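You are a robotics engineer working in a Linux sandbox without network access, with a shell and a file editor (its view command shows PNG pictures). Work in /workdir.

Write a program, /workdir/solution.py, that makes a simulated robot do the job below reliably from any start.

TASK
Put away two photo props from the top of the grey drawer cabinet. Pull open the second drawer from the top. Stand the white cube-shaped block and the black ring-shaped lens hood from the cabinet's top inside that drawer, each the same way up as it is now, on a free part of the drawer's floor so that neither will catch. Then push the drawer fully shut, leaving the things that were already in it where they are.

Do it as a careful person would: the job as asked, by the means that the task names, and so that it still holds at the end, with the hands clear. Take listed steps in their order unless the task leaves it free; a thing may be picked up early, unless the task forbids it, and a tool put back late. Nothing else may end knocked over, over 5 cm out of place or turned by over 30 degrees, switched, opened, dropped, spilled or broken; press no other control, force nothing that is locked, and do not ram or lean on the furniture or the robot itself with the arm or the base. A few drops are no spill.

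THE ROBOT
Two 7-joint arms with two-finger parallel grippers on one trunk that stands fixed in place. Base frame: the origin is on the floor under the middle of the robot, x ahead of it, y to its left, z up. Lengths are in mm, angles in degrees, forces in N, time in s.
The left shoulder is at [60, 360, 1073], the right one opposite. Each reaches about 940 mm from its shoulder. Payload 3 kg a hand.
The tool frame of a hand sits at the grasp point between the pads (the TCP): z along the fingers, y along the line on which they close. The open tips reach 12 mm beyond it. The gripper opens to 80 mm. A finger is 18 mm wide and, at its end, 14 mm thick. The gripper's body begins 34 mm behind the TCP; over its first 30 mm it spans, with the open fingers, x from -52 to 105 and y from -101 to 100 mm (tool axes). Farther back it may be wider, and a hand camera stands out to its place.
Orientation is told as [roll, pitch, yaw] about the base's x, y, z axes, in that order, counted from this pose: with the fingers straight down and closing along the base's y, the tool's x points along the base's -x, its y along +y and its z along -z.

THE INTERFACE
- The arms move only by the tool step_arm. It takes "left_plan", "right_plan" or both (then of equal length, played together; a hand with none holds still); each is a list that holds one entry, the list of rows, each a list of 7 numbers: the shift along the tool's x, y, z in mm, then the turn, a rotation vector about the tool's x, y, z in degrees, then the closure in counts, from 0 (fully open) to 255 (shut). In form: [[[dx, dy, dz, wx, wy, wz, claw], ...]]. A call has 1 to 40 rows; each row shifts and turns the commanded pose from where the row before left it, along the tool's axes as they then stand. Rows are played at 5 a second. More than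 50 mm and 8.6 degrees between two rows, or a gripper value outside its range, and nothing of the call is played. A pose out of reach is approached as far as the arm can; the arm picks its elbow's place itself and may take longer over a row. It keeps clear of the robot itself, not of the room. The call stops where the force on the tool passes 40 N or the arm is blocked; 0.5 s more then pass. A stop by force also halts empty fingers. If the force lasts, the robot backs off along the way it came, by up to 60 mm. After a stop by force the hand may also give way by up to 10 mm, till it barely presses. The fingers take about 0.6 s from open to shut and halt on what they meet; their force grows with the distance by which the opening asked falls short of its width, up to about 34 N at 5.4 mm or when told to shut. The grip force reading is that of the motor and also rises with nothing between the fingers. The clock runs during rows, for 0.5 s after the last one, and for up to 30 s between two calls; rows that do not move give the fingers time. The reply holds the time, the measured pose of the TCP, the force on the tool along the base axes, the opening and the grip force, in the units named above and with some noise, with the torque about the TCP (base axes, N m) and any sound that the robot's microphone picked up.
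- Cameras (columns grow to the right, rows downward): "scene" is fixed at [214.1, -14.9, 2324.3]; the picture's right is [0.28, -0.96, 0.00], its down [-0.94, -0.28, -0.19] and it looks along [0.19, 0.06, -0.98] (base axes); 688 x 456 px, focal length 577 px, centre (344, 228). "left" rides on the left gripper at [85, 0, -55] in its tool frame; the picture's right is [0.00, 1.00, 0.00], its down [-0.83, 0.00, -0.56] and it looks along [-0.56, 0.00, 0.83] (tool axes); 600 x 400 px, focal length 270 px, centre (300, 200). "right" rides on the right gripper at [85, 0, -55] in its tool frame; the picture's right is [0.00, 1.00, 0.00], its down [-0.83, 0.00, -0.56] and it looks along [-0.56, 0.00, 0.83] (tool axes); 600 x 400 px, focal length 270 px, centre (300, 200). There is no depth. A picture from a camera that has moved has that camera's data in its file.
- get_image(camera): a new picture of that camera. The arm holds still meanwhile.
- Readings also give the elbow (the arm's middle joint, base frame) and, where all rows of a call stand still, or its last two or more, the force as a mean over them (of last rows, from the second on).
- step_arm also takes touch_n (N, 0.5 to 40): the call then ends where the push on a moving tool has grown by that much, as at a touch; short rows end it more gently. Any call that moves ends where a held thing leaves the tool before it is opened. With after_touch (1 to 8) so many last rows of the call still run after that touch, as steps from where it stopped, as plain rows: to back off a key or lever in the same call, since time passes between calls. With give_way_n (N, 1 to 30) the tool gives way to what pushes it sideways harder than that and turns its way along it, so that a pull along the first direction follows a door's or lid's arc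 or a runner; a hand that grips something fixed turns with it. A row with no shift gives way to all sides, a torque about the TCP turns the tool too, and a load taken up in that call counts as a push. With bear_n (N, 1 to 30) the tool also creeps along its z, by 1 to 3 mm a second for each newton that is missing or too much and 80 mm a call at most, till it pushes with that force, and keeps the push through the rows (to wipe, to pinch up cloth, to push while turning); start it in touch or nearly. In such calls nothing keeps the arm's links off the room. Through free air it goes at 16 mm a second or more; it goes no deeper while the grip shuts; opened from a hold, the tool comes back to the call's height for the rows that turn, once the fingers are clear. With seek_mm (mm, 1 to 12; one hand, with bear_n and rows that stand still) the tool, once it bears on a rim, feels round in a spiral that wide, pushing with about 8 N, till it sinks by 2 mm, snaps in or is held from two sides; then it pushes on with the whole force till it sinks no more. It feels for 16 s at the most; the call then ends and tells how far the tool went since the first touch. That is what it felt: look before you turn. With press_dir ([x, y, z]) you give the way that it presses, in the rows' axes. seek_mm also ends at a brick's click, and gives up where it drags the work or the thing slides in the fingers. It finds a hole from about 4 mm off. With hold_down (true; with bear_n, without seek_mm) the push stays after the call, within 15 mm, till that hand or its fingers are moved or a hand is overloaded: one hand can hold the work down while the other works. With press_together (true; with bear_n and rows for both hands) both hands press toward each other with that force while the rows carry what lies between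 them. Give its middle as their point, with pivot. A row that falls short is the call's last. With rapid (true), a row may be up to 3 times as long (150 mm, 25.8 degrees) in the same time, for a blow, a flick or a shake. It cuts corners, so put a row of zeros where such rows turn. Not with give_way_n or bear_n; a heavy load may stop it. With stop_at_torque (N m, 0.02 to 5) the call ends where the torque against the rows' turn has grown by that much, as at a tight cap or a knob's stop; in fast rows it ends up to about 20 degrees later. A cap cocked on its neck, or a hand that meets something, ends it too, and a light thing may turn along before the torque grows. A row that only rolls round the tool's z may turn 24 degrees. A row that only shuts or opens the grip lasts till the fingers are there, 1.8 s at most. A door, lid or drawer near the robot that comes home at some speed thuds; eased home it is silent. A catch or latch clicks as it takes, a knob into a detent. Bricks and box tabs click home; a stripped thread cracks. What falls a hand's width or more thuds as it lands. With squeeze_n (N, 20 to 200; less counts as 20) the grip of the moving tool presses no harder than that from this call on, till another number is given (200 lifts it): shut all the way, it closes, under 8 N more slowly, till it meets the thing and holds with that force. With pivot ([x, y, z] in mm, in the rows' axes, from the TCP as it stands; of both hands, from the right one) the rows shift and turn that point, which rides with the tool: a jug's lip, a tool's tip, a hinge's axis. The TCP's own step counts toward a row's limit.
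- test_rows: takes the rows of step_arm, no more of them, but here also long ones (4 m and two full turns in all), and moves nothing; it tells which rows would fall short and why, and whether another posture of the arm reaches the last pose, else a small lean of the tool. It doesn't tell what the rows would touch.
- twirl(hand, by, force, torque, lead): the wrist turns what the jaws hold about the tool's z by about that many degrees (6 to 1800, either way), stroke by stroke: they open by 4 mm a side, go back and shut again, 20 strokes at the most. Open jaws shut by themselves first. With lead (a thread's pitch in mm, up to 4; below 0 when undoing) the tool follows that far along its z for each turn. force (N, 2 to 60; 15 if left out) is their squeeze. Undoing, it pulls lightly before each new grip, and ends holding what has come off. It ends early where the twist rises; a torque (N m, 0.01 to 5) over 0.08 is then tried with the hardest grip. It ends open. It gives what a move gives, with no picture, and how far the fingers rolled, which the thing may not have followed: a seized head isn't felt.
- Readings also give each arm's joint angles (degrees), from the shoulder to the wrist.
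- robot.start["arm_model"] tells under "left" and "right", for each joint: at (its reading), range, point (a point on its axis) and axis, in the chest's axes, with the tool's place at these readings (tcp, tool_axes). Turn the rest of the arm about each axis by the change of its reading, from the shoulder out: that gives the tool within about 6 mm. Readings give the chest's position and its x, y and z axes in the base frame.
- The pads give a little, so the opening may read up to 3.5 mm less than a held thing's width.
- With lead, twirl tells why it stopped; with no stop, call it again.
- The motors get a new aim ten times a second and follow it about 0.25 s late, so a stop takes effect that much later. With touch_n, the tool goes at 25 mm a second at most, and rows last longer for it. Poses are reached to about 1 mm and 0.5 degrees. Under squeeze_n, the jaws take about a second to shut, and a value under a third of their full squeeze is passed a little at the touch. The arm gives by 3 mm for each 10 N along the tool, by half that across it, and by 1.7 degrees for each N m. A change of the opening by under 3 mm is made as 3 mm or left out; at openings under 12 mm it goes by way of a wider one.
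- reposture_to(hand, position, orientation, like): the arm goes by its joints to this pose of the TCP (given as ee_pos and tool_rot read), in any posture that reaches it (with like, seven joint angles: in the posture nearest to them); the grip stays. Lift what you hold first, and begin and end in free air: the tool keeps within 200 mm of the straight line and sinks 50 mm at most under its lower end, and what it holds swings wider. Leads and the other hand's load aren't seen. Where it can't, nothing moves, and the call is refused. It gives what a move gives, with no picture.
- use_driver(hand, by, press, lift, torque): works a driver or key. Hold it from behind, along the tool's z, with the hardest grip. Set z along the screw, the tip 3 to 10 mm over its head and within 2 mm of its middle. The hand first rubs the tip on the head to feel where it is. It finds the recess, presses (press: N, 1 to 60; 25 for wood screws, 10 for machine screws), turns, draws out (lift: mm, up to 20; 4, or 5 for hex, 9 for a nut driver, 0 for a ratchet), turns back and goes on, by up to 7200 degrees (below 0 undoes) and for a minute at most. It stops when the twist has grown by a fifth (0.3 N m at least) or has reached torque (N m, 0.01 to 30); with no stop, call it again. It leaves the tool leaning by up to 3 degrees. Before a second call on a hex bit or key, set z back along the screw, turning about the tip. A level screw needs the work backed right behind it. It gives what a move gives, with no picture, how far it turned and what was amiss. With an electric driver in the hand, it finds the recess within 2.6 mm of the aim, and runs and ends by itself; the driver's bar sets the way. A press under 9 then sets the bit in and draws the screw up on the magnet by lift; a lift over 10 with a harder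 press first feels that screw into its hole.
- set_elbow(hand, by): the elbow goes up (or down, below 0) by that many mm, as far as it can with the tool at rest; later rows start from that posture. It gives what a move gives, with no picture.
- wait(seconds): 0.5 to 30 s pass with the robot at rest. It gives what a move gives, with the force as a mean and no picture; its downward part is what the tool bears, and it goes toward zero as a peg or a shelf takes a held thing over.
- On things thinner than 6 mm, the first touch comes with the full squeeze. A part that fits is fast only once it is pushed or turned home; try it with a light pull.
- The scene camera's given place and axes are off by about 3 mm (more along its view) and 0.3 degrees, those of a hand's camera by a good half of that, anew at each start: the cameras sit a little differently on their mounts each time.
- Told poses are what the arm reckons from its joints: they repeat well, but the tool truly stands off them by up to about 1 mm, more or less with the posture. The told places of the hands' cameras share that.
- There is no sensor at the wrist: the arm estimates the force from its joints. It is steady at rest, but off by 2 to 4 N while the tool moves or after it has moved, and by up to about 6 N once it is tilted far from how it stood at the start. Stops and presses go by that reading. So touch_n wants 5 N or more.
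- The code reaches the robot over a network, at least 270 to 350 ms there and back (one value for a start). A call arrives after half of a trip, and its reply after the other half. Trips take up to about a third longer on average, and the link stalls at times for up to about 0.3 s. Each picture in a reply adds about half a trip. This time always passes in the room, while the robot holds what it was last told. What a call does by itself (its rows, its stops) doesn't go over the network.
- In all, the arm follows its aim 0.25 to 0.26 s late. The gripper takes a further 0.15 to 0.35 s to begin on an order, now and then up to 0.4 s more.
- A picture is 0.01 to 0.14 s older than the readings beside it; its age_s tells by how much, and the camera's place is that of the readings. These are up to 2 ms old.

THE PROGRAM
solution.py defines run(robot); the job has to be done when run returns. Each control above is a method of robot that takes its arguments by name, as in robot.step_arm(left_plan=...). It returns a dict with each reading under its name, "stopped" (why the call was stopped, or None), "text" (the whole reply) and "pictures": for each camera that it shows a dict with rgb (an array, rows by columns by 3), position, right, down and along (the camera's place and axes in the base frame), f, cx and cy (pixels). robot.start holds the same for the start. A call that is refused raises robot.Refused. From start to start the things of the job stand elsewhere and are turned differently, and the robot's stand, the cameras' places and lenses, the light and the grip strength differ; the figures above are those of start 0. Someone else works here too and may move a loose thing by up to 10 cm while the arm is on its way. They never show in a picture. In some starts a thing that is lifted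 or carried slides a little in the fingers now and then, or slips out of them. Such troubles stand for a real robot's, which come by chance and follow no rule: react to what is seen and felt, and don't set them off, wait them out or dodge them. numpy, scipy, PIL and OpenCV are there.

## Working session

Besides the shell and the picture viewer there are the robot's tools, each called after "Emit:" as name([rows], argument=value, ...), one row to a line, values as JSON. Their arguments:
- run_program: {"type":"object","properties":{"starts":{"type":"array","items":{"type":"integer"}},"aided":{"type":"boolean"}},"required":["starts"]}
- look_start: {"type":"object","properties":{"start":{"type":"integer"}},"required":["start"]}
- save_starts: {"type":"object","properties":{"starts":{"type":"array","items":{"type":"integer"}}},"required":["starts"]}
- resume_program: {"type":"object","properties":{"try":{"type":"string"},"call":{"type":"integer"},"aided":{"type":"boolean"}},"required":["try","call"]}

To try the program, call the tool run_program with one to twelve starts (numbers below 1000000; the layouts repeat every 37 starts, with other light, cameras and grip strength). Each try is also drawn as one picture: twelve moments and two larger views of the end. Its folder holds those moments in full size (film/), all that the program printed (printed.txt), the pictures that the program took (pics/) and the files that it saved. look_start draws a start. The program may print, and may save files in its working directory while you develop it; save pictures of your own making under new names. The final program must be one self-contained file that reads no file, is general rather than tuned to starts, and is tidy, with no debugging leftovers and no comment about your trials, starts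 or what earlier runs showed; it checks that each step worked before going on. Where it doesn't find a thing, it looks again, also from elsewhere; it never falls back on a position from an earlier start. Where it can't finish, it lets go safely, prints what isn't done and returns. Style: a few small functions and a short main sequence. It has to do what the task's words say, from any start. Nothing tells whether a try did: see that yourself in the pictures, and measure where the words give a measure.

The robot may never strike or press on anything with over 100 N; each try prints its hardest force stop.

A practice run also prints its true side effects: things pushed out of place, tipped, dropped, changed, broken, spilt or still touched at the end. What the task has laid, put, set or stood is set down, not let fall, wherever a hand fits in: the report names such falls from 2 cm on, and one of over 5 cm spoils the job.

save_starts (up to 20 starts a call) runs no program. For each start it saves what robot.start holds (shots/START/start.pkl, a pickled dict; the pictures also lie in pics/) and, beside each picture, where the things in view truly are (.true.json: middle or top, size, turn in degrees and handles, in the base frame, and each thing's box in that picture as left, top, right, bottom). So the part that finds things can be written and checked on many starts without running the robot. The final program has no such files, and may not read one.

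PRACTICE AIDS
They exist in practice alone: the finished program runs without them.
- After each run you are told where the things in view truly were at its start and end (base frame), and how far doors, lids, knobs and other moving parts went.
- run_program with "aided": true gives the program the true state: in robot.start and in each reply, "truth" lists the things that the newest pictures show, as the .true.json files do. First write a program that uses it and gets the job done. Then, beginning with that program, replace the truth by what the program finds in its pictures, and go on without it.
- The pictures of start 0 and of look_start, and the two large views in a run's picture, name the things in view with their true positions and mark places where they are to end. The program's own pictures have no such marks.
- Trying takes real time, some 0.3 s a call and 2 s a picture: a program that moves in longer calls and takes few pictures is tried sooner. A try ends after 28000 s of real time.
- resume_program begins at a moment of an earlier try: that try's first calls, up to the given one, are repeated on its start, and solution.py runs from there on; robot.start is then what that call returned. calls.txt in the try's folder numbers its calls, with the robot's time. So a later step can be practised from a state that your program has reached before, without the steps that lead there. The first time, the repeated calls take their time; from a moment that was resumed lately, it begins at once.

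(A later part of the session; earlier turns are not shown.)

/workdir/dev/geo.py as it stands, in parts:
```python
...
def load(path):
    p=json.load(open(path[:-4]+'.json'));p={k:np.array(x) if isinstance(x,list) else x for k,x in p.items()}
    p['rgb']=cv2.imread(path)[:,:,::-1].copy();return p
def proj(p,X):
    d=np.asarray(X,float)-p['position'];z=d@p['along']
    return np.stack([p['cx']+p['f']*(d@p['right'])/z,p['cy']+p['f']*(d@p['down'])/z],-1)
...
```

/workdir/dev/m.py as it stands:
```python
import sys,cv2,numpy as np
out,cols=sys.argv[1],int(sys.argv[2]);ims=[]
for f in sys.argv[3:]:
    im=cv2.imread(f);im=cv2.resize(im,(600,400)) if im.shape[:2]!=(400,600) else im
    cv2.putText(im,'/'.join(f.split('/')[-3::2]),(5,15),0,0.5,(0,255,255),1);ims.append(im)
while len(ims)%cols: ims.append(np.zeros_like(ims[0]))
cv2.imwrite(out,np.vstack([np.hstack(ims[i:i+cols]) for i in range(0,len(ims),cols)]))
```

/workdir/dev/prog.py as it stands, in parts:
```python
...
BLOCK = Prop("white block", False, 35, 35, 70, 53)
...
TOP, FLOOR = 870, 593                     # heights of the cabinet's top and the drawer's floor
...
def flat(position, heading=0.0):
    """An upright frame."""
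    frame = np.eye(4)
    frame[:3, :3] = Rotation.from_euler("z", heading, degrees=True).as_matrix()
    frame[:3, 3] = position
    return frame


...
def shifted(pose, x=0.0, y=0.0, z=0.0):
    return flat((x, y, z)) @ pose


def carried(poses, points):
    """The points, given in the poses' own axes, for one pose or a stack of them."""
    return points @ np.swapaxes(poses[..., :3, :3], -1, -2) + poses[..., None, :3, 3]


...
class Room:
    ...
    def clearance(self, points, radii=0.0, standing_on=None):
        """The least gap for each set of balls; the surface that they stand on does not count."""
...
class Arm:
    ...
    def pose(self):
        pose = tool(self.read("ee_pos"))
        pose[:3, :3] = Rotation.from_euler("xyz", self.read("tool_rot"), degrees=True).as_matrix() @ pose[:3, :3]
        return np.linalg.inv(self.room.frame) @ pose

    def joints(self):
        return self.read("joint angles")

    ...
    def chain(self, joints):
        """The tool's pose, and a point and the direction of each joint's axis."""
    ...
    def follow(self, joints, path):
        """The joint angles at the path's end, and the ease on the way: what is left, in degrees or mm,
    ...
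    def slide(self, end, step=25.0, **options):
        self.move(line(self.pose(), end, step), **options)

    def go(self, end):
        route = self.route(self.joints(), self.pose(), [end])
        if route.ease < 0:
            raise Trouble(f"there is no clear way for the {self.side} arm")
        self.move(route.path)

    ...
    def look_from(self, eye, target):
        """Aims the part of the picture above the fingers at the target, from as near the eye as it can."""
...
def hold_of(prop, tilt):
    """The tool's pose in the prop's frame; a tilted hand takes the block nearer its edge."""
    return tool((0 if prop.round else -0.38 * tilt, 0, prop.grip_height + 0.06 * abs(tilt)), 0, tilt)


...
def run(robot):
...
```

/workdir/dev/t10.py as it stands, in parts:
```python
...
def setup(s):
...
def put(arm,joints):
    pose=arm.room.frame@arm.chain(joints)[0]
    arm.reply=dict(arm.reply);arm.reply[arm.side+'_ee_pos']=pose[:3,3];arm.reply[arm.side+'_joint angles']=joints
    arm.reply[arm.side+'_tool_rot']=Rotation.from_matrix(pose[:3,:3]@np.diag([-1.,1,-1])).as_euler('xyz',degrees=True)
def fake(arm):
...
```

```bash
cd /workdir; cat > dev/lg.sh <<'E'
grep -v -e camera_offset -e '> search' -e 'get_image' -e '[<>] survey' -e '[<>] park' -e '> find_prop' -e '< find_prop' $1/log.txt | sed 's/step_arm //; s/stopped in//; s/the commanded pose.*//' | tr -s ' ' | cut -c1-${2:-170}
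E
sh dev/lg.sh runs/010_start4 | sed -n '/> stow/,$p' | grep -v "cpu 0.0" | head -120
```

```text
 > stow left right white block {}
 #19 l 16 t 43.6 [-100.9 319.7 1218.9] F [2.0, -3.6, 0.9] gap 80.0 0.1 q [ 28 -41 -8 134 -5 86 67] 
 #20 reposture_to l 0 {'hand': 'left', 'position': [380, 260, 1220], 'orientation': [0, 0, 45], 'like': [6.39, -13.96, 4.22, 129.88, 1.14, 64.07, 9.99]} t 46.0 [-103.9 31
 #21 l 12 t 49.3 [-130.5 -58.4 942.7] F [0.1, -0.8, 3.1] gap 80.0 0.0 q [ -3 43 43 88 -14 62 85] 
 TRUE fifty-five m [-267.9 -168.3 596. ] yaw 89.3 tilt 0
 #23 l 5 t 52.4 [-133. 139.3 943.7] F [0.4, -1.3, 1.2] gap 80.0 0.0 q [-31 7 58 134 12 47 64] 
 TRUE fifty-five m [-265.8 197.3 596. ] yaw 89.3 tilt 0
 #25 l 10 t 55.7 [ -6.4 209.8 1281.9] F [-0.6, -1.9, -0.5] gap 80.0 0.1 q [-38 -25 43 107 9 85 48] 
 #27 l 5 t 58.9 [ -6.2 31.2 1280.7] F [2.0, -1.1, -0.7] gap 80.0 0.0 q [-19 26 63 67 -34 99 81] 
 < search (0.80,[ 52.8 132.2 870. 27.1]) cpu 0.7
 < search (0.80,[ 48.7 -74.4 870. 0. ]) cpu 0.1
 > plan_move left right white block [ 52.8 132.2 870. 27.1] lens hood
 < plan_move Plan(m=138.5 left tilt=-30 place=[ 52.8 132.2 870. 207.1] spot=[ -70.9 92. 593. -140. ]) cpu 8.4
 > pick_up Plan(m=138.5 left tilt=-30 place=[ 52.8 132.2 870. 207.1] spot=[ -70.9 92. 593. -140. ]) white block
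 #29 l 20 t 74.3 [ 43.5 125.7 989.9] F [-1.0, -1.4, -0.5] gap 80.0 0.1 q [-45 37 77 114 -67 82 -49] 
 #31 l 2 t 76.0 [ 39. 127.7 963.3] F [0.7, 1.0, -0.6] gap 80.0 0.0 q [-43 40 75 114 -68 82 -45] 
 #32 l 8 {'touch_n': 7} t 78.5 [ 39.1 127.6 924.8] F [1.9, -0.2, 2.5] gap 80.0 0.0 q [-40 42 70 115 -71 80 -42] 
 #33 l 2 t 80.4 [ 39. 127.3 925. ] F [2.6, 1.6, 2.7] gap 70.6 21.0 q [-40 42 70 115 -71 79 -42] 
 TRUE square displ [ 49.5 132.1 905. ] yaw 27.3 tilt 0
 #34 l 4 t 82.0 [ 39.6 127.4 958.8] F [-1.4, -1.5, -2.4] gap 70.6 20.9 q [-42 40 74 114 -68 81 -45] 
 TRUE square displ [ 50.2 132.8 939. ] yaw 27.3 tilt 0
 < pick_up pose[11.6 0. 55. ] cpu 0.1
 > set_down Plan(m=138.5 left tilt=-30 place=[ 52.8 132.2 870. 207.1] spot=[ -70.9 92. 593. -140. ]) white block pose[11.6 0. 55. ]
 #35 l 18 t 86.5 [-80.9 85.1 681.5] F [2.8, -0.7, 0.4] gap 70.6 21.0 q [-10 68 48 100 -80 76 -16] 
 TRUE square displ [-71.2 92.5 662. ] yaw 37.3 tilt 0
 #36 l 15 {'touch_n': 7} t 90.1 [-79.3 84.7 647.5] F [2.9, -0.1, -1.3] gap 70.5 21.6 q [ -8 72 46 97 -82 75 -15] row 14 (left hand): the force on the tool changed by as m
 TRUE square displ [-70.5 91.8 628. ] yaw 37.3 tilt 0
 #37 l 2 t 91.6 [-79. 84.3 647.6] F [2.5, -0.5, -0.5] gap 80.0 0.0 q [ -8 72 46 97 -82 75 -15] 
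 #38 l 7 t 93.8 [-79.2 85.2 721.5] F [1.4, -1.6, -0.7] gap 80.0 0.0 q [-12 64 51 103 -77 78 -16] 
 < stow None cpu 9.5
 > stow left right lens hood {white block:[ -70.9 92. 593. -140. ]}
 #39 l 31 t 100.9 [-104.8 319.2 1220.2] F [-1.0, -0.9, 3.1] gap 80.0 0.1 q [-111 52 148 132 -25 94 90] 
 #40 reposture_to l 0 {'hand': 'left', 'position': [380, 260, 1220], 'orientation': [0, 0, 45], 'like': [6.39, -13.96, 4.22, 129.88, 1.14, 64.07, 9.99]} t 105.9 [-103.2 3
 #41 l 12 t 109.3 [-133. -58.4 941.7] F [1.6, -3.0, 2.1] gap 80.0 0.1 q [ -2 42 43 88 -14 62 85] 
 #43 l 5 t 111.9 [-132.2 140.2 944.3] F [0.7, -2.0, 0.8] gap 80.0 0.1 q [-31 7 58 134 12 47 64] 
 #45 l 10 t 115.5 [ -6.9 209.2 1281.8] F [0.2, -2.7, 0.3] gap 80.0 0.0 q [-39 -25 43 107 9 84 48] 
 #47 l 5 t 117.9 [ -7.3 29.9 1280.3] F [1.6, 0.7, 1.0] gap 80.0 0.1 q [-18 26 62 66 -34 99 81] 
 < search (0.80,[ 48.4 -74.3 870. 0. ]) cpu 0.1
 > plan_move left right lens hood [ 48.4 -74.3 870. 0. ] None
 < plan_move Plan(m=139.4 left tilt=-10 place=[ 48.4 -74.3 870. 210. ] spot=[-172.9 62. 593. -180. ]) cpu 3.3
 > pick_up Plan(m=139.4 left tilt=-10 place=[ 48.4 -74.3 870. 210. ] spot=[-172.9 62. 593. -180. ]) lens hood
 #49 l 19 t 126.4 [ 47.1 -74.7 965.8] F [-0.9, -0.7, 1.8] gap 80.0 0.2 q [ -8 63 61 61 -60 86 -61] 
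 #51 l 2 t 128.2 [ 46.4 -73.5 934.6] F [1.5, 1.4, 0.5] gap 80.0 0.1 q [-10 64 62 64 -63 84 -59] 
 #52 l 7 {'touch_n': 7} t 130.4 [ 44.8 -73.4 900. ] F [0.6, -2.6, 2.4] gap 80.0 0.0 q [-10 66 60 65 -64 81 -58] 
 #53 l 2 t 132.6 [ 44.9 -73.3 899.9] F [0.8, -2.8, 2.4] gap 70.6 21.3 q [-10 66 60 65 -64 81 -58] 
 TRUE fifty-five m [ 45. -73.6 891. ] yaw 52.3 tilt 0
 #54 l 4 t 134.2 [ 45. -73. 934.4] F [-0.6, -0.3, -1.1] gap 70.6 20.7 q [-10 65 62 64 -64 84 -59] 
 TRUE fifty-five m [ 45. -73.6 926. ] yaw 52.3 tilt 0
 < pick_up pose[ 0.6 0. 29.9] cpu 0.1
 > set_down Plan(m=139.4 left tilt=-10 place=[ 48.4 -74.3 870. 210. ] spot=[-172.9 62. 593. -180. ]) lens hood pose[ 0.6 0. 29.9]
 #55 l 23 t 139.7 [-173.7 62.5 656.8] F [0.5, -0.9, 2.6] gap 70.6 20.8 q [-14 72 50 109 -91 54 -44] 
 TRUE fifty-five m [-173.3 62.6 648. ] yaw 22.3 tilt 0
 #56 l 15 {'touch_n': 7} t 143.3 [-173.4 62.8 622.4] F [0.8, -1.7, 2.6] gap 70.6 21.3 q [-12 76 48 105 -94 53 -43] row 14 (left hand): the force on the tool changed by as
 TRUE fifty-five m [-173.3 62.6 614. ] yaw 22.3 tilt 0
 #57 l 2 t 144.8 [-173.5 62.7 622.3] F [1.0, -1.8, 1.8] gap 80.0 0.1 q [-12 76 48 105 -94 53 -43] 
 #58 l 7 t 147.0 [-173.1 62.1 697. ] F [0.7, -1.4, -1.0] gap 80.0 0.1 q [-16 67 54 112 -88 56 -45] 
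 < stow None cpu 3.6
 #59 l 23 t 152.5 [-102.8 315.9 1221.4] F [-0.7, -0.4, -0.6] gap 80.0 0.1 q [-110 51 147 131 -25 95 91] 
 #60 reposture_to l 0 {'hand': 'left', 'position': [380, 260, 1220], 'orientation': [0, 0, 45], 'like': [6.39, -13.96, 4.22, 129.88, 1.14, 64.07, 9.99]} t 157.6 [-103.2 3
 #61 l 12 t 160.9 [-131.1 -59.6 943.3] F [-0.1, -0.1, 2.0] gap 80.0 0.0 q [ -2 42 42 88 -14 62 85] 
 #63 l 5 t 163.4 [-133.1 139.1 944.9] F [-1.4, -2.1, -0.1] gap 80.0 0.1 q [-33 8 59 134 11 47 65] 
 > shut_drawer left
 > find_bars left (625) 397.86
 #65 l 6 t 165.9 [-289.7 0.8 866.9] F [0.9, -1.9, 2.3] gap 80.0 0.0 q [ -5 44 49 110 2 43 81] 
 > take_handle left 43
 #67 l 15 t 170.5 [-449.7 6.4 787.9] F [0.7, -1.1, -0.9] gap 80.0 0.1 q [ 54 52 24 90 -68 78 63] 
 #68 l 6 t 172.5 [-427.8 6.7 649.1] F [0.2, -1.2, 1.1] gap 33.3 0.1 q [ 56 70 20 80 -74 72 67] 
 #69 l 7 {'touch_n': 9} t 174.8 [-401.9 -0.3 626.4] F [0.7, -2.4, 2.9] gap 33.3 0.1 q [ 54 72 18 78 -75 70 67] 
 #70 l 2 t 176.4 [-402. -0.3 626.6] F [1.3, -2.9, 3.1] gap 11.8 21.0 q [ 54 72 18 78 -75 70 67] 
 > run_drawer left 110
 #71 l 21 {'give_way_n': 8} t 181.5 [-112.7 -3.5 626.6] F [4.1, -8.3, -0.7] gap 11.8 21.0 q [ 36 64 4 92 -90 47 66] 
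 TRUE handle [-111.1 4.6 625. ] frame yaw 45.66
 TRUE square displ [219.4 88.5 628. ] yaw 37.3 tilt 0
 TRUE fifty-five m [116.6 59.2 614. ] yaw 22.3 tilt 0
 TRUE fifty-five m [ 22. -171.6 596. ] yaw 89.3 tilt 0
 TRUE fifty-five m [ 23.4 194.7 596. ] yaw 89.3 tilt 0
 > roll_on_handle left -18
 #72 l 2 t 183.3 [-112.6 -3.5 626.6] F [0.0, -1.2, -1.0] gap 16.8 0.0 q [ 36 64 4 92 -90 47 66] 
 #73 l 3 t 184.9 [-112. -0.2 625.4] F [2.8, -1.3, -0.9] gap 16.8 0.1 q [ 45 70 0 87 -90 63 69] 
 #74 l 2 t 186.5 [-112. -0.1 625.3] F [2.5, -1.2, -0.7] gap 11.8 21.0 q [ 45 70 0 87 -90 63 69] 
 > run_drawer left 15
 #75 l 7 {'give_way_n': 8} t 188.8 [-13.3 -1.2 625.3] F [5.6, -3.7, -1.2] gap 11.8 21.2 q [ 39 71 -5 84 -94 56 68] 
 TRUE handle [-12.1 3.4 625. ] frame yaw 45.66
 TRUE square displ [318.4 87.3 628. ] yaw 37.3 tilt 0
 TRUE fifty-five m [214.8 57.4 614. ] yaw 22.3 tilt 0
 TRUE fifty-five m [ 121. -172.8 596. ] yaw 89.3 tilt 0
 TRUE fifty-five m [122.3 193.5 596. ] yaw 89.3 tilt 0
 #76 l 13 {'touch_n': 12} t 191.9 [ -3.6 -1.3 625.3] F [-0.6, -5.3, -0.2] gap 11.8 20.8 q [ 38 72 -6 84 -95 55 68] row 12 (left hand): the force on the tool changed by as
 TRUE handle [ -2.2 3.3 625. ] frame yaw 45.66
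 TRUE square displ [328.3 87.2 628. ] yaw 37.3 tilt 0
 TRUE fifty-five m [224. 58. 614.] yaw 22.3 tilt 0
 TRUE fifty-five m [ 130.9 -172.9 596. ] yaw 89.3 tilt 0
 TRUE fifty-five m [132.2 193.4 596. ] yaw 89.3 tilt 0
 > leave_handle left
 #77 l 2 t 193.6 [ -3.6 -1.3 625.3] F [-0.5, -4.7, -0.3] gap 32.9 0.1 q [ 38 72 -6 84 -95 55 68] 
 #78 l 2 t 194.8 [-34.3 5.7 640.3] F [-0.2, -0.7, -2.5] gap 32.9 0.0 q [ 40 68 -5 89 -94 57 69] 
 #79 l 5 t 196.7 [-125. 5.5 689.3] F [0.4, 0.7, -2.0] gap 32.9 0.0 q [ 46 59 0 97 -88 64 68] 
 #80 l 2 t 198.7 [-124.8 5.4 689.4] F [-0.6, 0.4, -1.2] gap 79.6 0.1 q [ 46 59 -1 97 -88 63 68] 
 < shut_drawer None cpu 0.1
 > find_bars left (625) 0
 #81 l 14 t 202.3 [-81.5 -0.4 913.4] F [0.7, -1.5, -0.3] gap 79.6 0.0 q [ 13 27 18 107 -18 47 87] 
 #83 l 12 t 206.1 [-102. 318.2 1220.8] F [2.0, -2.2, -0.2] gap 79.6 0.1 q [ 4 -41 10 133 6 87 56] 
 #84 reposture_to l 0 {'hand': 'left', 'position': [380, 260, 1220], 'orientation': [0, 0, 45], 'like': [6.39, -13.96, 4.22, 129.88, 1.14, 64.07, 9.99]} t 207.8 [-103.2 3
```

View /workdir/runs/010_start4/film.png

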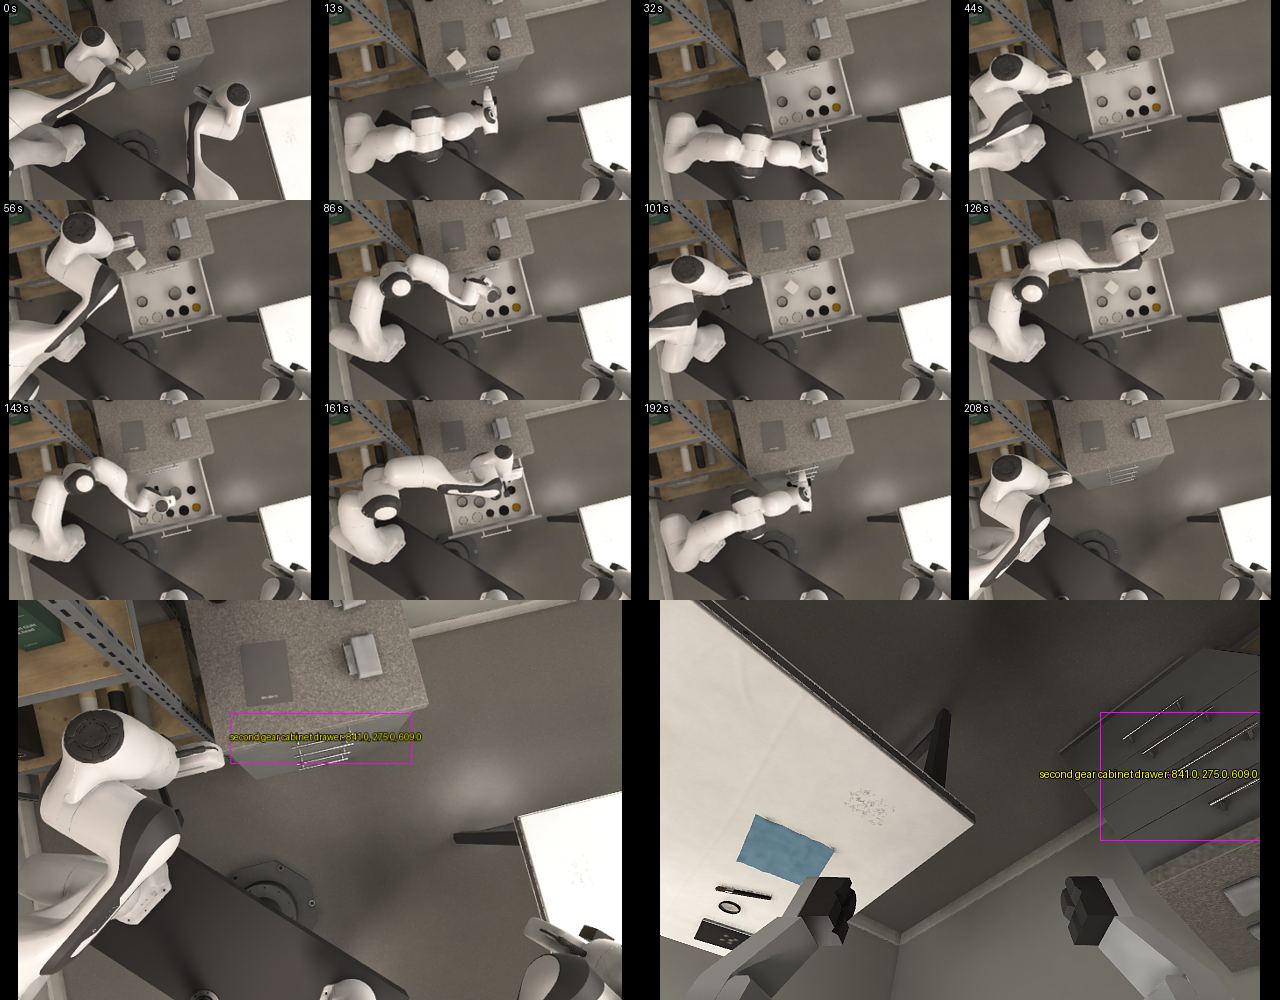

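```bash
cd /workdir; sed -i "s/opts = {a: b for a, b in k.items() if \"plan\" not in a}/opts = {a: b for a, b in k.items() if \"plan\" not in a and name != \"reposture_to\" and a != \"camera\"}/" dev/hook.py; sh dev/lg.sh runs/010_start0 400 | sed "s/{'hand.*]} //" | cut -c1-190 | sed -n '/> stow/,$p' | grep -v -e "cpu 0.0" -e "TRUE fif" -e "> pick_up" -e "> set_down" | head -70
```

```text
 > stow left right white block {}
 #22 l 17 t 44.7 [ -55.6 314.7 1221.4] F [-0.8, 2.0, 0.4] gap 80.0 0.1 q [ 26 -40 -6 133 -4 87 67] 
 #23 reposture_to l 0 t 46.9 [ -55.2 315.6 1219.9] F [1.2, 2.4, 1.5] gap 80.0 0.0 q [-14 -44 21 133 15 89 46] 
 #24 l 12 t 50.1 [-131.8 -59.2 943.2] F [0.2, 1.1, 0.2] gap 80.0 0.1 q [ 4 38 38 93 -9 59 86] 
 #26 l 5 t 52.7 [-133.2 140.7 942.7] F [1.8, 0.8, 1.4] gap 80.0 0.1 q [-21 2 53 138 19 46 63] 
 #28 l 10 t 56.0 [ -5.1 208.3 1281.2] F [0.9, 0.0, 0.2] gap 80.0 0.1 q [-28 -28 38 111 9 86 51] 
 #30 l 5 t 58.5 [ -5.8 30.4 1281.5] F [0.4, 2.6, 1.3] gap 80.0 0.1 q [-18 19 60 73 -27 96 83] 
 < search (0.79,[ 43.9 199. 870. 15.8]) cpu 0.8
 < search (0.79,[363. 19. 870. 0.]) cpu 0.1
 > plan_move left right white block [ 43.9 199. 870. 15.8] lens hood
 < plan_move Plan(m=117.4 left tilt=-30 place=[ 43.9 199. 870. 195.8] spot=[ -65.2 82. 593. -140. ]) cpu 3.2
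 #32 l 21 t 68.2 [ 32.8 194.6 989. ] F [1.9, 0.4, 4.2] gap 80.0 0.0 q [-41 -11 63 140 -30 44 -76] 
 #34 l 2 t 70.0 [ 33.3 195.9 964.4] F [3.9, 2.8, 1.7] gap 80.0 0.1 q [-44 -5 66 141 -38 44 -69] 
 #35 l 8 {'touch_n': 7} t 72.5 [ 33. 196.8 923.8] F [2.5, 0.6, 3.6] gap 80.0 0.0 q [-43 7 65 140 -54 47 -56] 
 #36 l 2 t 74.6 [ 33.3 196.8 923.7] F [2.4, 0.9, 3.0] gap 69.9 33.9 q [-43 7 65 140 -54 47 -56] 
 TRUE square displ [ 43.4 199.1 905. ] yaw 15.1 tilt 0
 #37 l 4 t 76.3 [ 33.7 196.8 958. ] F [2.8, 0.9, -3.0] gap 69.9 34.6 q [-44 -4 66 141 -40 44 -68] 
 TRUE square displ [ 43.4 199.1 939. ] yaw 16.1 tilt 0
 < pick_up pose[11.2 0. 53.7] cpu 0.1
 ! set_down Trouble('there is no clear way to carry it')
 > let_go left
 #38 l 2 t 77.9 [ 33.5 196.8 958.1] F [3.6, 0.8, -1.7] gap 80.0 0.0 q [-44 -4 66 141 -40 44 -68] 
 TRUE square displ [ 35.7 189.9 905. ] yaw 17.1 tilt 0
 #39 l 5 t 79.8 [ 32.9 196.8 1023.6] F [1.7, 1.8, -0.2] gap 80.0 0.0 q [-37 -17 58 140 -22 47 -84] 
 #40 l 21 t 84.8 [ -56.2 313.9 1220. ] F [1.9, 1.9, -0.3] gap 80.0 0.0 q [-49 -60 38 131 33 101 25] 
 #41 reposture_to l 0 t 86.9 [ -54.8 315.9 1220.3] F [0.0, 3.8, 1.1] gap 80.0 0.2 q [-14 -44 21 133 14 89 46] 
 #42 l 12 t 90.1 [-131.1 -60.8 944.6] F [0.5, 2.0, 2.0] gap 80.0 0.1 q [ 4 38 39 93 -9 59 86] 
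 #44 l 6 t 92.9 [-132.4 140.2 943.5] F [-0.5, 1.3, 2.3] gap 80.0 0.1 q [-22 2 53 138 19 46 63] 
 #46 l 10 t 96.4 [ -7. 210.4 1281.3] F [2.7, 1.5, 1.8] gap 80.0 0.0 q [-28 -29 37 111 9 86 52] 
 #48 l 5 t 98.9 [ -6.1 29. 1281.9] F [1.6, 0.6, 2.2] gap 80.0 0.1 q [-18 19 60 73 -27 96 83] 
 < search (0.77,[ 36. 190.7 870. 17.7]) cpu 0.8
 < search (0.79,[363. 19.3 870. 0. ]) cpu 0.1
 > plan_move left right white block [ 36. 190.7 870. 17.7] lens hood
 < plan_move Plan(m=117.5 left tilt=-30 place=[ 36. 190.7 870. 197.7] spot=[ -65.2 82. 593. -140. ]) cpu 3.2
 #50 l 21 t 108.7 [ 25.7 187.6 989.1] F [1.4, 1.5, 0.2] gap 80.0 0.1 q [-42 -9 65 138 -30 47 -73] 
 #52 l 2 t 110.5 [ 25.8 186.7 964.8] F [2.0, 2.4, 2.9] gap 80.0 0.0 q [-45 -2 69 138 -40 48 -65] 
 #53 l 9 {'touch_n': 7} t 113.1 [ 25.2 188. 923.7] F [2.7, 2.5, 1.3] gap 80.0 0.0 q [-41 10 65 138 -54 51 -54] 
 #54 l 2 t 115.3 [ 25.6 187.9 924.1] F [2.5, 0.9, 1.7] gap 69.9 33.9 q [-41 10 65 138 -54 51 -53] 
 TRUE square displ [ 35.7 191.3 905. ] yaw 18.1 tilt 0
 #55 l 4 t 117.0 [ 25.2 188. 957.6] F [1.8, 2.0, -2.2] gap 69.9 33.5 q [-45 0 68 138 -42 48 -63] 
 TRUE square displ [ 35.7 191.3 939. ] yaw 18.1 tilt 0
 < pick_up pose[11.4 0. 54.1] cpu 0.1
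 ! set_down Trouble('there is no clear way to carry it')
 > let_go left
 #56 l 2 t 118.6 [ 25.3 188.1 957.6] F [2.1, 1.7, -0.4] gap 80.0 0.1 q [-44 0 68 138 -42 48 -63] 
 TRUE square displ [ 35.7 191.3 905. ] yaw 18.1 tilt 0
 #57 l 5 t 120.5 [ 25.4 187.7 1022.7] F [3.1, 1.1, 0.9] gap 80.0 0.2 q [-39 -15 62 137 -22 50 -80] 
 #58 l 21 t 125.6 [ -53.1 316.9 1220.2] F [2.1, 0.7, 0.4] gap 80.0 0.1 q [-49 -59 38 131 33 100 25] 
 #59 reposture_to l 0 t 127.6 [ -55. 315.4 1219.5] F [0.5, 0.9, 1.6] gap 80.0 0.0 q [-14 -44 21 133 14 89 47] 
 #60 l 12 t 130.9 [-134.2 -59.3 945.3] F [-0.2, 1.6, 2.3] gap 80.0 0.0 q [ 4 38 39 93 -8 59 86] 
 #62 l 5 t 133.6 [-132. 139.5 943.4] F [1.5, 1.6, -0.6] gap 80.0 0.1 q [-21 2 53 138 19 46 63] 
 #64 l 10 t 137.0 [ -6.2 209.1 1281.8] F [0.9, 1.7, -0.5] gap 80.0 0.0 q [-28 -28 38 111 8 86 52] 
 #66 l 5 t 140.1 [ -5. 31.6 1281.3] F [3.1, 2.1, 1.2] gap 80.0 0.2 q [-18 18 60 74 -26 95 82] 
 < search (0.77,[ 35.7 191.5 870. 18.5]) cpu 0.8
 < search (0.79,[362.9 19. 870. 0. ]) cpu 0.1
 > plan_move left right white block [ 35.7 191.5 870. 18.5] lens hood
 < plan_move Plan(m=121.2 left tilt=30 place=[ 35.7 191.5 870. 108.5] spot=[-41.2 82. 593. 20. ]) cpu 3.2
 #68 l 32 t 152.9 [ 39. 179.7 990.4] F [2.3, 0.4, 1.2] gap 80.0 0.0 q [ -42 32 68 107 -27 93 -169] 
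 ! pick_up Trouble('it is no longer where it was')
 > let_go left
 #70 l 2 t 154.7 [ 38.9 179.6 990.5] F [2.3, 0.3, 1.2] gap 80.0 0.1 q [ -42 32 68 108 -27 93 -169] 
 #71 l 5 t 156.5 [ 39.6 179.2 1055.4] F [0.8, 2.2, -0.8] gap 80.0 0.1 q [ -44 28 71 103 -23 100 -171] 
 #72 l 32 t 163.8 [ -55.7 315.5 1220.4] F [3.9, 2.0, 1.0] gap 80.0 0.1 q [-69 -75 41 128 44 114 10] 
 #73 reposture_to l 0 t 166.5 [ -54.6 315.5 1219.9] F [0.3, 0.9, 2.4] gap 80.0 0.0 q [-14 -44 21 133 15 89 46] 
 #74 l 12 t 169.7 [-133.6 -58.7 943. ] F [0.6, 2.0, 0.4] gap 80.0 0.0 q [ 4 38 39 93 -9 59 86] 
 #76 l 5 t 172.3 [-132.6 139.1 943.6] F [0.6, 1.4, 0.0] gap 80.0 0.2 q [-21 2 53 138 18 46 63] 
 #78 l 10 t 175.8 [ -5.1 211.3 1280.9] F [2.1, 1.9, 2.6] gap 80.0 0.0 q [-28 -28 37 111 9 86 52] 
 #80 l 5 t 178.3 [ -7.6 29.4 1281.3] F [-0.1, 2.1, 1.9] gap 80.0 0.0 q [-17 18 59 74 -26 95 82] 
 < search (0.77,[ 35.7 191.5 870. 17.7]) cpu 0.8
 < search (0.79,[362.3 19. 870. 0. ]) cpu 0.1
```

View /workdir/runs/010_start0/film.png

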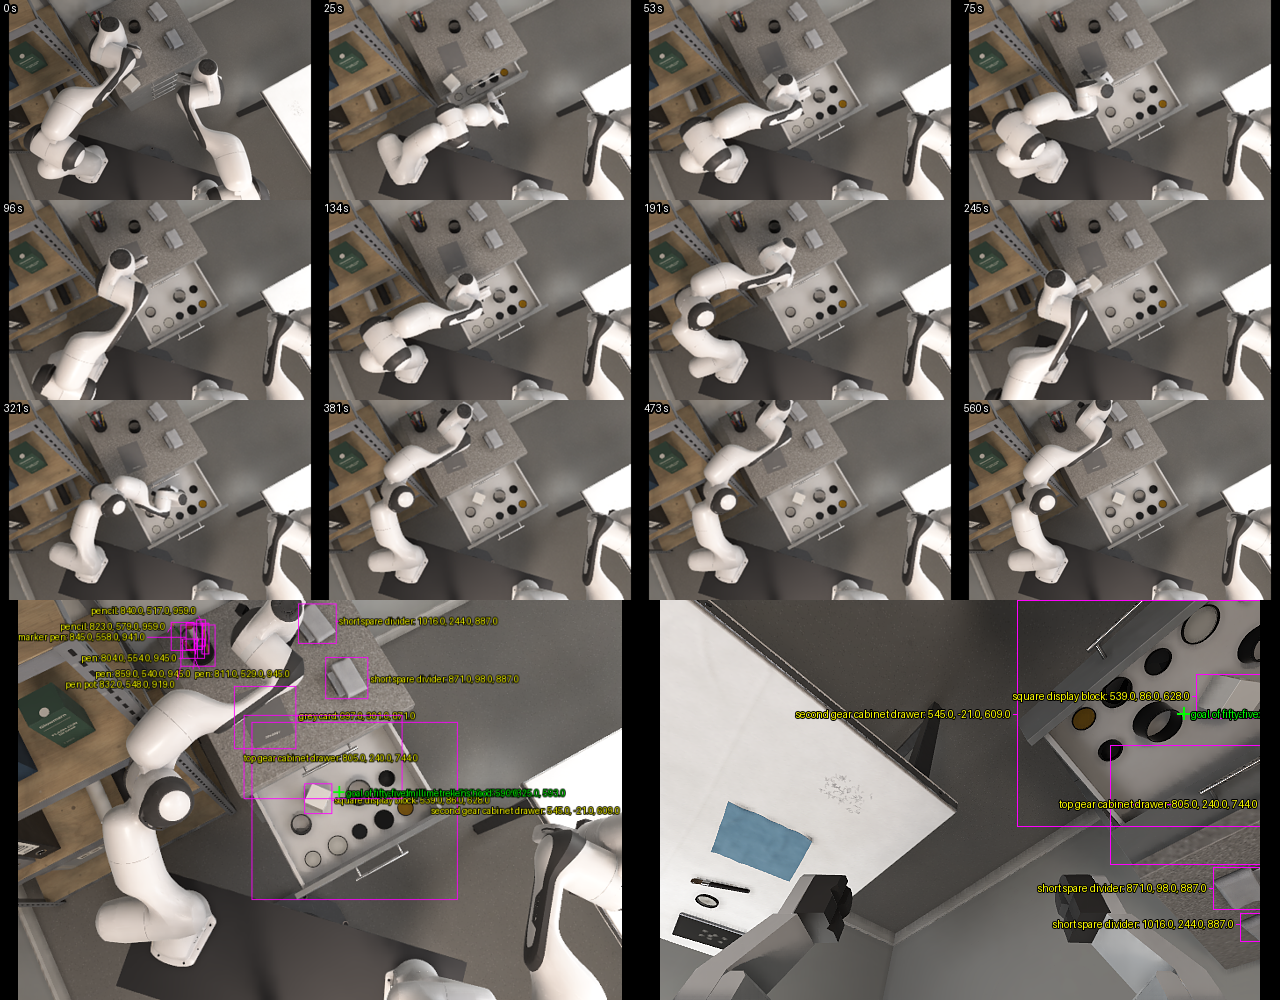

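```bash
cd /workdir; sh dev/lg.sh runs/010_start0 400 | sed "s/{'hand.*]} //" | cut -c1-190 | sed -n '/> stow left right lens/,$p' | grep -v -e "cpu 0.0" -e "TRUE fif" -e "> pick_up" -e "> set_down" | head -24; head -c 1500 runs/010_start0/calls.txt; cat > dev/t12.py <<'E'
import sys;sys.path.insert(0,'dev')
from t10 import *
room,L,R,pl,H=setup(0);fake(L)
q=np.array([-14,-44,21,133,15,89,46.]);put(L,q)
for f in (lambda:L.look_from((-200,-60,1020),(-150,-60,FLOOR)),lambda:L.look_from((-200,140,1020),(-150,140,FLOOR)),lambda:L.look_from((-100,210,1320),(185,210,TOP)),lambda:L.look_from((-100,30,1320),(185,30,TOP))):
    f();print(L.joints().round())
q=np.array([-18,19,60,73,-27,96,83.]);put(L,q)
g=flat((43.9,199,870),195.8)@hold_of(BLOCK,-30)
L.go(shifted(g,z=65));print(L.joints().round())
put(L,np.array([-41,-11,63,140,-30,44,-76.]));L.slide(g);print(L.joints().round())
E
python dev/t12.py
```

```text
 > stow left right lens hood {white block:[ -65.2 82. 593. -140. ]}
 #134 l 31 t 331.6 [ -53.5 315.3 1219.1] F [2.8, 0.7, 2.5] gap 80.0 0.1 q [-37 -53 34 132 26 95 33] 
 #135 reposture_to l 0 t 333.3 [ -55.5 315.5 1219.4] F [1.4, 2.1, 2.4] gap 80.0 0.0 q [-14 -44 21 133 14 89 46] 
 #136 l 12 t 336.6 [-130.5 -60.6 945.6] F [0.1, 2.3, 0.9] gap 80.0 0.1 q [ 4 38 38 92 -9 59 86] 
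 #138 l 6 t 339.3 [-132.9 141. 941.9] F [1.7, 1.0, 1.5] gap 80.0 0.1 q [-21 2 53 138 19 46 63] 
 #140 l 10 t 342.8 [ -6.9 209.8 1282.3] F [2.8, 1.3, -1.5] gap 80.0 0.1 q [-27 -28 37 111 9 86 52] 
 #142 l 5 t 345.2 [ -7.3 30.1 1281.2] F [1.6, 3.6, 0.9] gap 80.0 0.0 q [-17 18 59 73 -26 95 82] 
 < search (0.79,[362.7 19.3 870. 0. ]) cpu 0.1
 > plan_move left right lens hood [362.7 19.3 870. 0. ] None
 < plan_move Plan(m=93.7 left tilt=-20 place=[362.7 19.3 870. 180. ] spot=[-149.2 32. 593. 160. ]) cpu 1.5
 #144 l 23 t 352.2 [ 294.6 19.7 1023.8] F [2.8, 1.1, 1.0] gap 80.0 0.1 q [-24 54 56 66 -63 78 -72] row 21 (left hand): the arm was blocked; 
 ! pick_up Trouble(' row 21 (left hand): the arm was blocked; 
 > let_go left
 #145 l 2 t 353.5 [ 294.7 19.6 1023.8] F [2.8, 1.0, 0.9] gap 80.0 0.0 q [-24 54 56 66 -63 78 -72] 
 #146 l 5 t 355.3 [ 295.4 20.6 1090. ] F [1.9, 1.4, 0.0] gap 80.0 0.0 q [-21 52 56 58 -60 84 -76] 
 #147 l 19 t 360.0 [ -55. 316.1 1218.8] F [1.7, 0.1, 0.6] gap 80.0 0.2 q [-47 -59 38 131 32 99 26] 
 #148 reposture_to l 0 t 362.0 [ -55. 316.1 1219.9] F [1.4, 2.1, 1.5] gap 80.0 0.0 q [-14 -44 21 133 14 89 46] 
 #149 l 12 t 365.3 [-134.1 -60.6 944.8] F [-0.1, 2.5, 1.9] gap 80.0 0.1 q [ 4 38 39 93 -9 58 86] 
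 #151 l 6 t 368.0 [-132.4 139.7 944.5] F [0.4, 2.0, 1.9] gap 80.0 0.0 q [-21 2 53 137 19 46 63] 
 #153 l 10 t 371.4 [ -6.8 208.5 1282.3] F [1.3, -0.4, 1.2] gap 80.0 0.0 q [-27 -28 37 111 8 86 53] 
 #155 l 5 t 373.8 [ -6.8 29.5 1281.1] F [0.8, 2.8, 0.9] gap 80.0 0.0 q [-16 19 58 73 -26 96 82] 
 < search (0.79,[362.7 19. 870. 0. ]) cpu 0.1
 > plan_move left right lens hood [362.7 19. 870. 0. ] None
 < plan_move Plan(m=96.3 left tilt=-20 place=[362.7 19. 870. 180. ] spot=[-149.2 32. 593. 160. ]) cpu 1.5
1 4.6 s step_arm
2 5.9 s reposture_to
3 9.8 s step_arm
4 10.1 s get_image
5 14.0 s step_arm
6 15.9 s step_arm
7 18.2 s step_arm
8 20.0 s step_arm
9 22.5 s step_arm
10 23.9 s step_arm
11 25.4 s step_arm
12 27.1 s step_arm
13 27.5 s test_rows
14 27.8 s test_rows
15 28.2 s test_rows
16 28.6 s test_rows
17 33.2 s step_arm
18 34.9 s step_arm
19 36.1 s step_arm
20 38.2 s step_arm
21 40.4 s step_arm
22 44.7 s step_arm
23 46.9 s reposture_to
24 50.1 s step_arm
25 50.5 s get_image
26 52.7 s step_arm
27 53.0 s get_image
28 56.0 s step_arm
29 56.4 s get_image
30 58.5 s step_arm
31 58.8 s get_image
32 68.2 s step_arm
33 68.5 s get_image
34 70.0 s step_arm
35 72.5 s step_arm
36 74.6 s step_arm
37 76.3 s step_arm
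38 77.9 s step_arm
39 79.8 s step_arm
40 84.8 s step_arm
41 86.9 s reposture_to
42 90.1 s step_arm
43 90.5 s get_image
44 92.9 s step_arm
45 93.2 s get_image
46 96.4 s step_arm
47 96.8 s get_image
48 98.9 s step_arm
49 99.3 s get_image
50 108.7 s step_arm
51 109.0 s get_image
52 110.5 s step_arm
53 113.1 s step_arm
54 115.3 s step_arm
55 117.0 s step_arm
56 118.6 s step_arm
57 120.5 s step_arm
58 125.6 s step_arm
59 127.6 s reposture_to
60 130.9 s step_arm
61 131.3 s get_image
62 133.6 s step_arm
63 133.9 s get_image
64 137.0 s step_arm
65 137.4 s get_image
66 140.1 s step_arm
67 140.5 s get_image
68 152.9 s step_arm
69 153.3 s get_image
70 154.7 s step_arm
71 156.5 s step_arm
72 163.8 s step_arm
73 166.5 s reposture_to
74 169.7 s step_arm
75 170.1 s get_image
76 172.3 s step_arm
[  1.  39.  42.  93. -12.  59.  88.]
[-29.   2.  61. 138.  18.  46.  64.]
[-34. -31.  41. 111.  12.  86.  49.]
[-24.  23.  71.  73. -32.  98.  86.]
[-40. -11.  62. 141. -29.  44. -77.]
[-47.   8.  69. 140. -55.  48. -56.]
```

```bash
cd /workdir; grep "blocked" runs/010_start0/log.txt | grep '#' | cut -c1-150; cat > dev/t12.py <<'E'
import sys;sys.path.insert(0,'dev')
from t10 import *
room,L,R,pl,H=setup(0);fake(L)
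q=np.array([-24,54,56,66,-63,78,-72.])
pose,piv,ax=L.chain(q);print(pose[:3,3]);print(piv);np.set_printoptions(precision=2);print(ax)
print(L.follow(q,pose[None]))
fa=np.linspace(piv[3],piv[4],8);print(fa,room.clearance(fa[:,None],58))
# shelf post from pictures
d='runs/009_start0/';st=pickle.load(open(d+'state.pkl','rb'))
P=[geo.load(f) for f in sorted(glob.glob('runs/010_start0/pics/*_left.png'))]
for p in P[4:6]:
    im=p['rgb'][:,:,::-1].copy()
    for z in (900,1000,1100,1200):
        X=carried(room.frame,np.array([[172,600,z],[172,392,z],[400,392,z]],float));u=geo.proj(p,X).astype(int)
        cv2.polylines(im,[u],False,(0,0,255),1)
    cv2.imwrite(f'/tmp/s{id(p)}.png',im);print(f'/tmp/s{id(p)}.png')
E
rm -f /tmp/s1*.png; python dev/t12.py; python dev/m.py dev/o.png 2 /tmp/s1*.png
```

```text
     #144 step_arm l 23  t 352.2 [ 294.6   19.7 1023.8] F [2.8, 1.1, 1.0] gap 80.0 0.1 q [-24  54  56  66 -63  78 -72] stopped in row 21 (left hand): 
     #157 step_arm l 23  t 380.9 [ 296.6   19.  1023.7] F [-0.2, 0.8, 1.7] gap 80.0 0.0 q [-23  54  56  65 -63  77 -73] stopped in row 21 (left hand):
     #170 step_arm l 23  t 410.0 [ 290.5   20.2 1028. ] F [0.6, -0.2, 2.9] gap 80.0 0.0 q [-24  54  57  66 -63  78 -69] stopped in row 20 (left hand):
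     #183 step_arm l 23  t 440.2 [ 291.6   21.5 1028.6] F [1.3, 2.4, 2.1] gap 80.0 0.1 q [-24  54  57  66 -63  78 -70] stopped in row 20 (left hand): 
     #196 step_arm l 23  t 469.6 [ 298.3   17.1 1021.2] F [1.1, 1.3, 1.2] gap 80.0 0.1 q [-23  55  56  65 -63  77 -76] stopped in row 21 (left hand): 
     #209 step_arm l 23  t 498.2 [ 290.7   20.  1028.9] F [1.5, 2.1, 2.4] gap 80.0 0.1 q [-24  54  57  66 -63  78 -69] stopped in row 20 (left hand): 
     #222 step_arm l 23  t 527.4 [ 294.4   21.3 1027.6] F [0.2, 1.0, 0.8] gap 80.0 0.0 q [-24  54  57  66 -63  78 -71] stopped in row 21 (left hand): 
     #235 step_arm l 23  t 556.8 [ 293.5   21.2 1027.2] F [1.5, 2.0, 0.9] gap 80.0 0.0 q [-24  54  57  66 -63  78 -71] stopped in row 21 (left hand): 
[ 298.5   24.9 1021.3]
[[-209.9  611.6 1073. ]
 [-209.9  611.6 1073. ]
 [  28.7  520.  1258.8]
 [  29.5  446.4 1221.5]
 [ 207.5   96.4 1214.1]
 [ 207.5   96.4 1214.1]
 [ 265.3   18.3 1115.4]]
[[ 0.    0.   -1.  ]
 [ 0.36  0.93  0.  ]
 [-0.76  0.29 -0.59]
 [ 0.66  0.35 -0.67]
 [-0.32  0.93  0.17]
 [ 0.91  0.24  0.34]
 [-0.33 -0.07  0.94]]
(array([-24.,  54.,  56.,  66., -63.,  78., -72.]), 30.0)
[[  29.51  446.44 1221.47]
 [  54.94  396.43 1220.41]
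 [  80.37  346.43 1219.36]
 [ 105.8   296.42 1218.3 ]
 [ 131.23  246.42 1217.24]
 [ 156.66  196.41 1216.19]
 [ 182.09  146.41 1215.13]
 [ 207.52   96.4  1214.07]] [84.49 59.06 44.34 58.26 93.18 98.19 97.13 96.07]
/tmp/s139987824126464.png
/tmp/s139987824127808.png
```

View /workdir/dev/o.png

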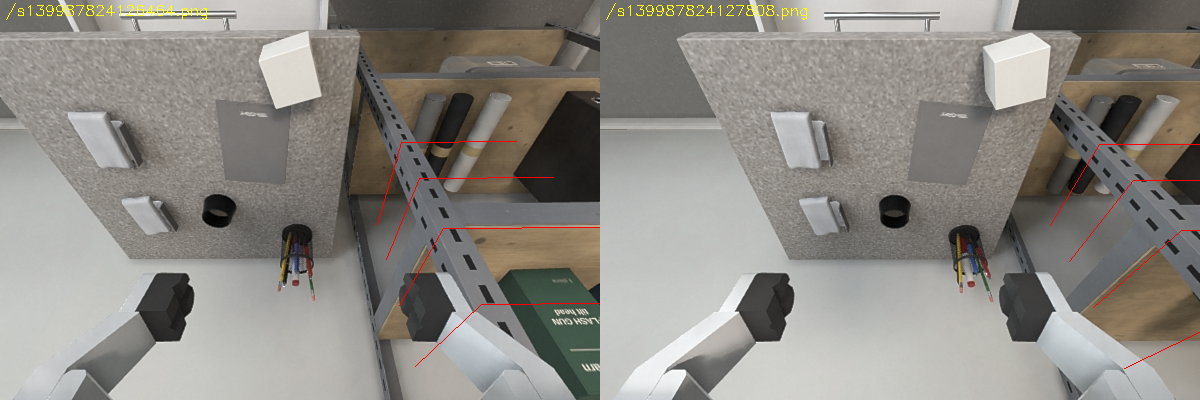

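```bash
cd /workdir; grep -A6 "#69 \|#33 " runs/010_start0/log.txt | cut -c1-150 | grep search; ls runs/010_start0/pics/*.png | head -22 | tr '\n' ' '; python - <<'E'
import glob,subprocess
f=sorted(glob.glob('runs/010_start0/pics/*_left.png'));g=sorted(glob.glob('runs/010_start4/pics/*_left.png'))
subprocess.run(['python','dev/m.py','dev/o.png','3',f[6],f[16],g[6],g[11],g[12],g[13]])
E
```

```text
       > search function (View) arr(441, 4) 1
       < search (0.78,[ 44.2 199.4 870.   15.7]) cpu 0.0
       > search function (View) arr(441, 4) 1
       < search (0.73,[ 36.3 186.7 870.    2.3]) cpu 0.0
runs/010_start0/pics/000_left.png runs/010_start0/pics/000_right.png runs/010_start0/pics/000_scene.png runs/010_start0/pics/005_left.png runs/010_start0/pics/032_left.png runs/010_start0/pics/035_left.png runs/010_start0/pics/037_left.png runs/010_start0/pics/040_left.png runs/010_start0/pics/043_left.png runs/010_start0/pics/057_left.png runs/010_start0/pics/059_left.png runs/010_start0/pics/062_left.png runs/010_start0/pics/064_left.png runs/010_start0/pics/067_left.png runs/010_start0/pics/079_left.png runs/010_start0/pics/082_left.png runs/010_start0/pics/084_left.png runs/010_start0/pics/086_left.png runs/010_start0/pics/089_left.png runs/010_start0/pics/096_left.png runs/010_start0/pics/098_left.png runs/010_start0/pics/101_left.png 
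```

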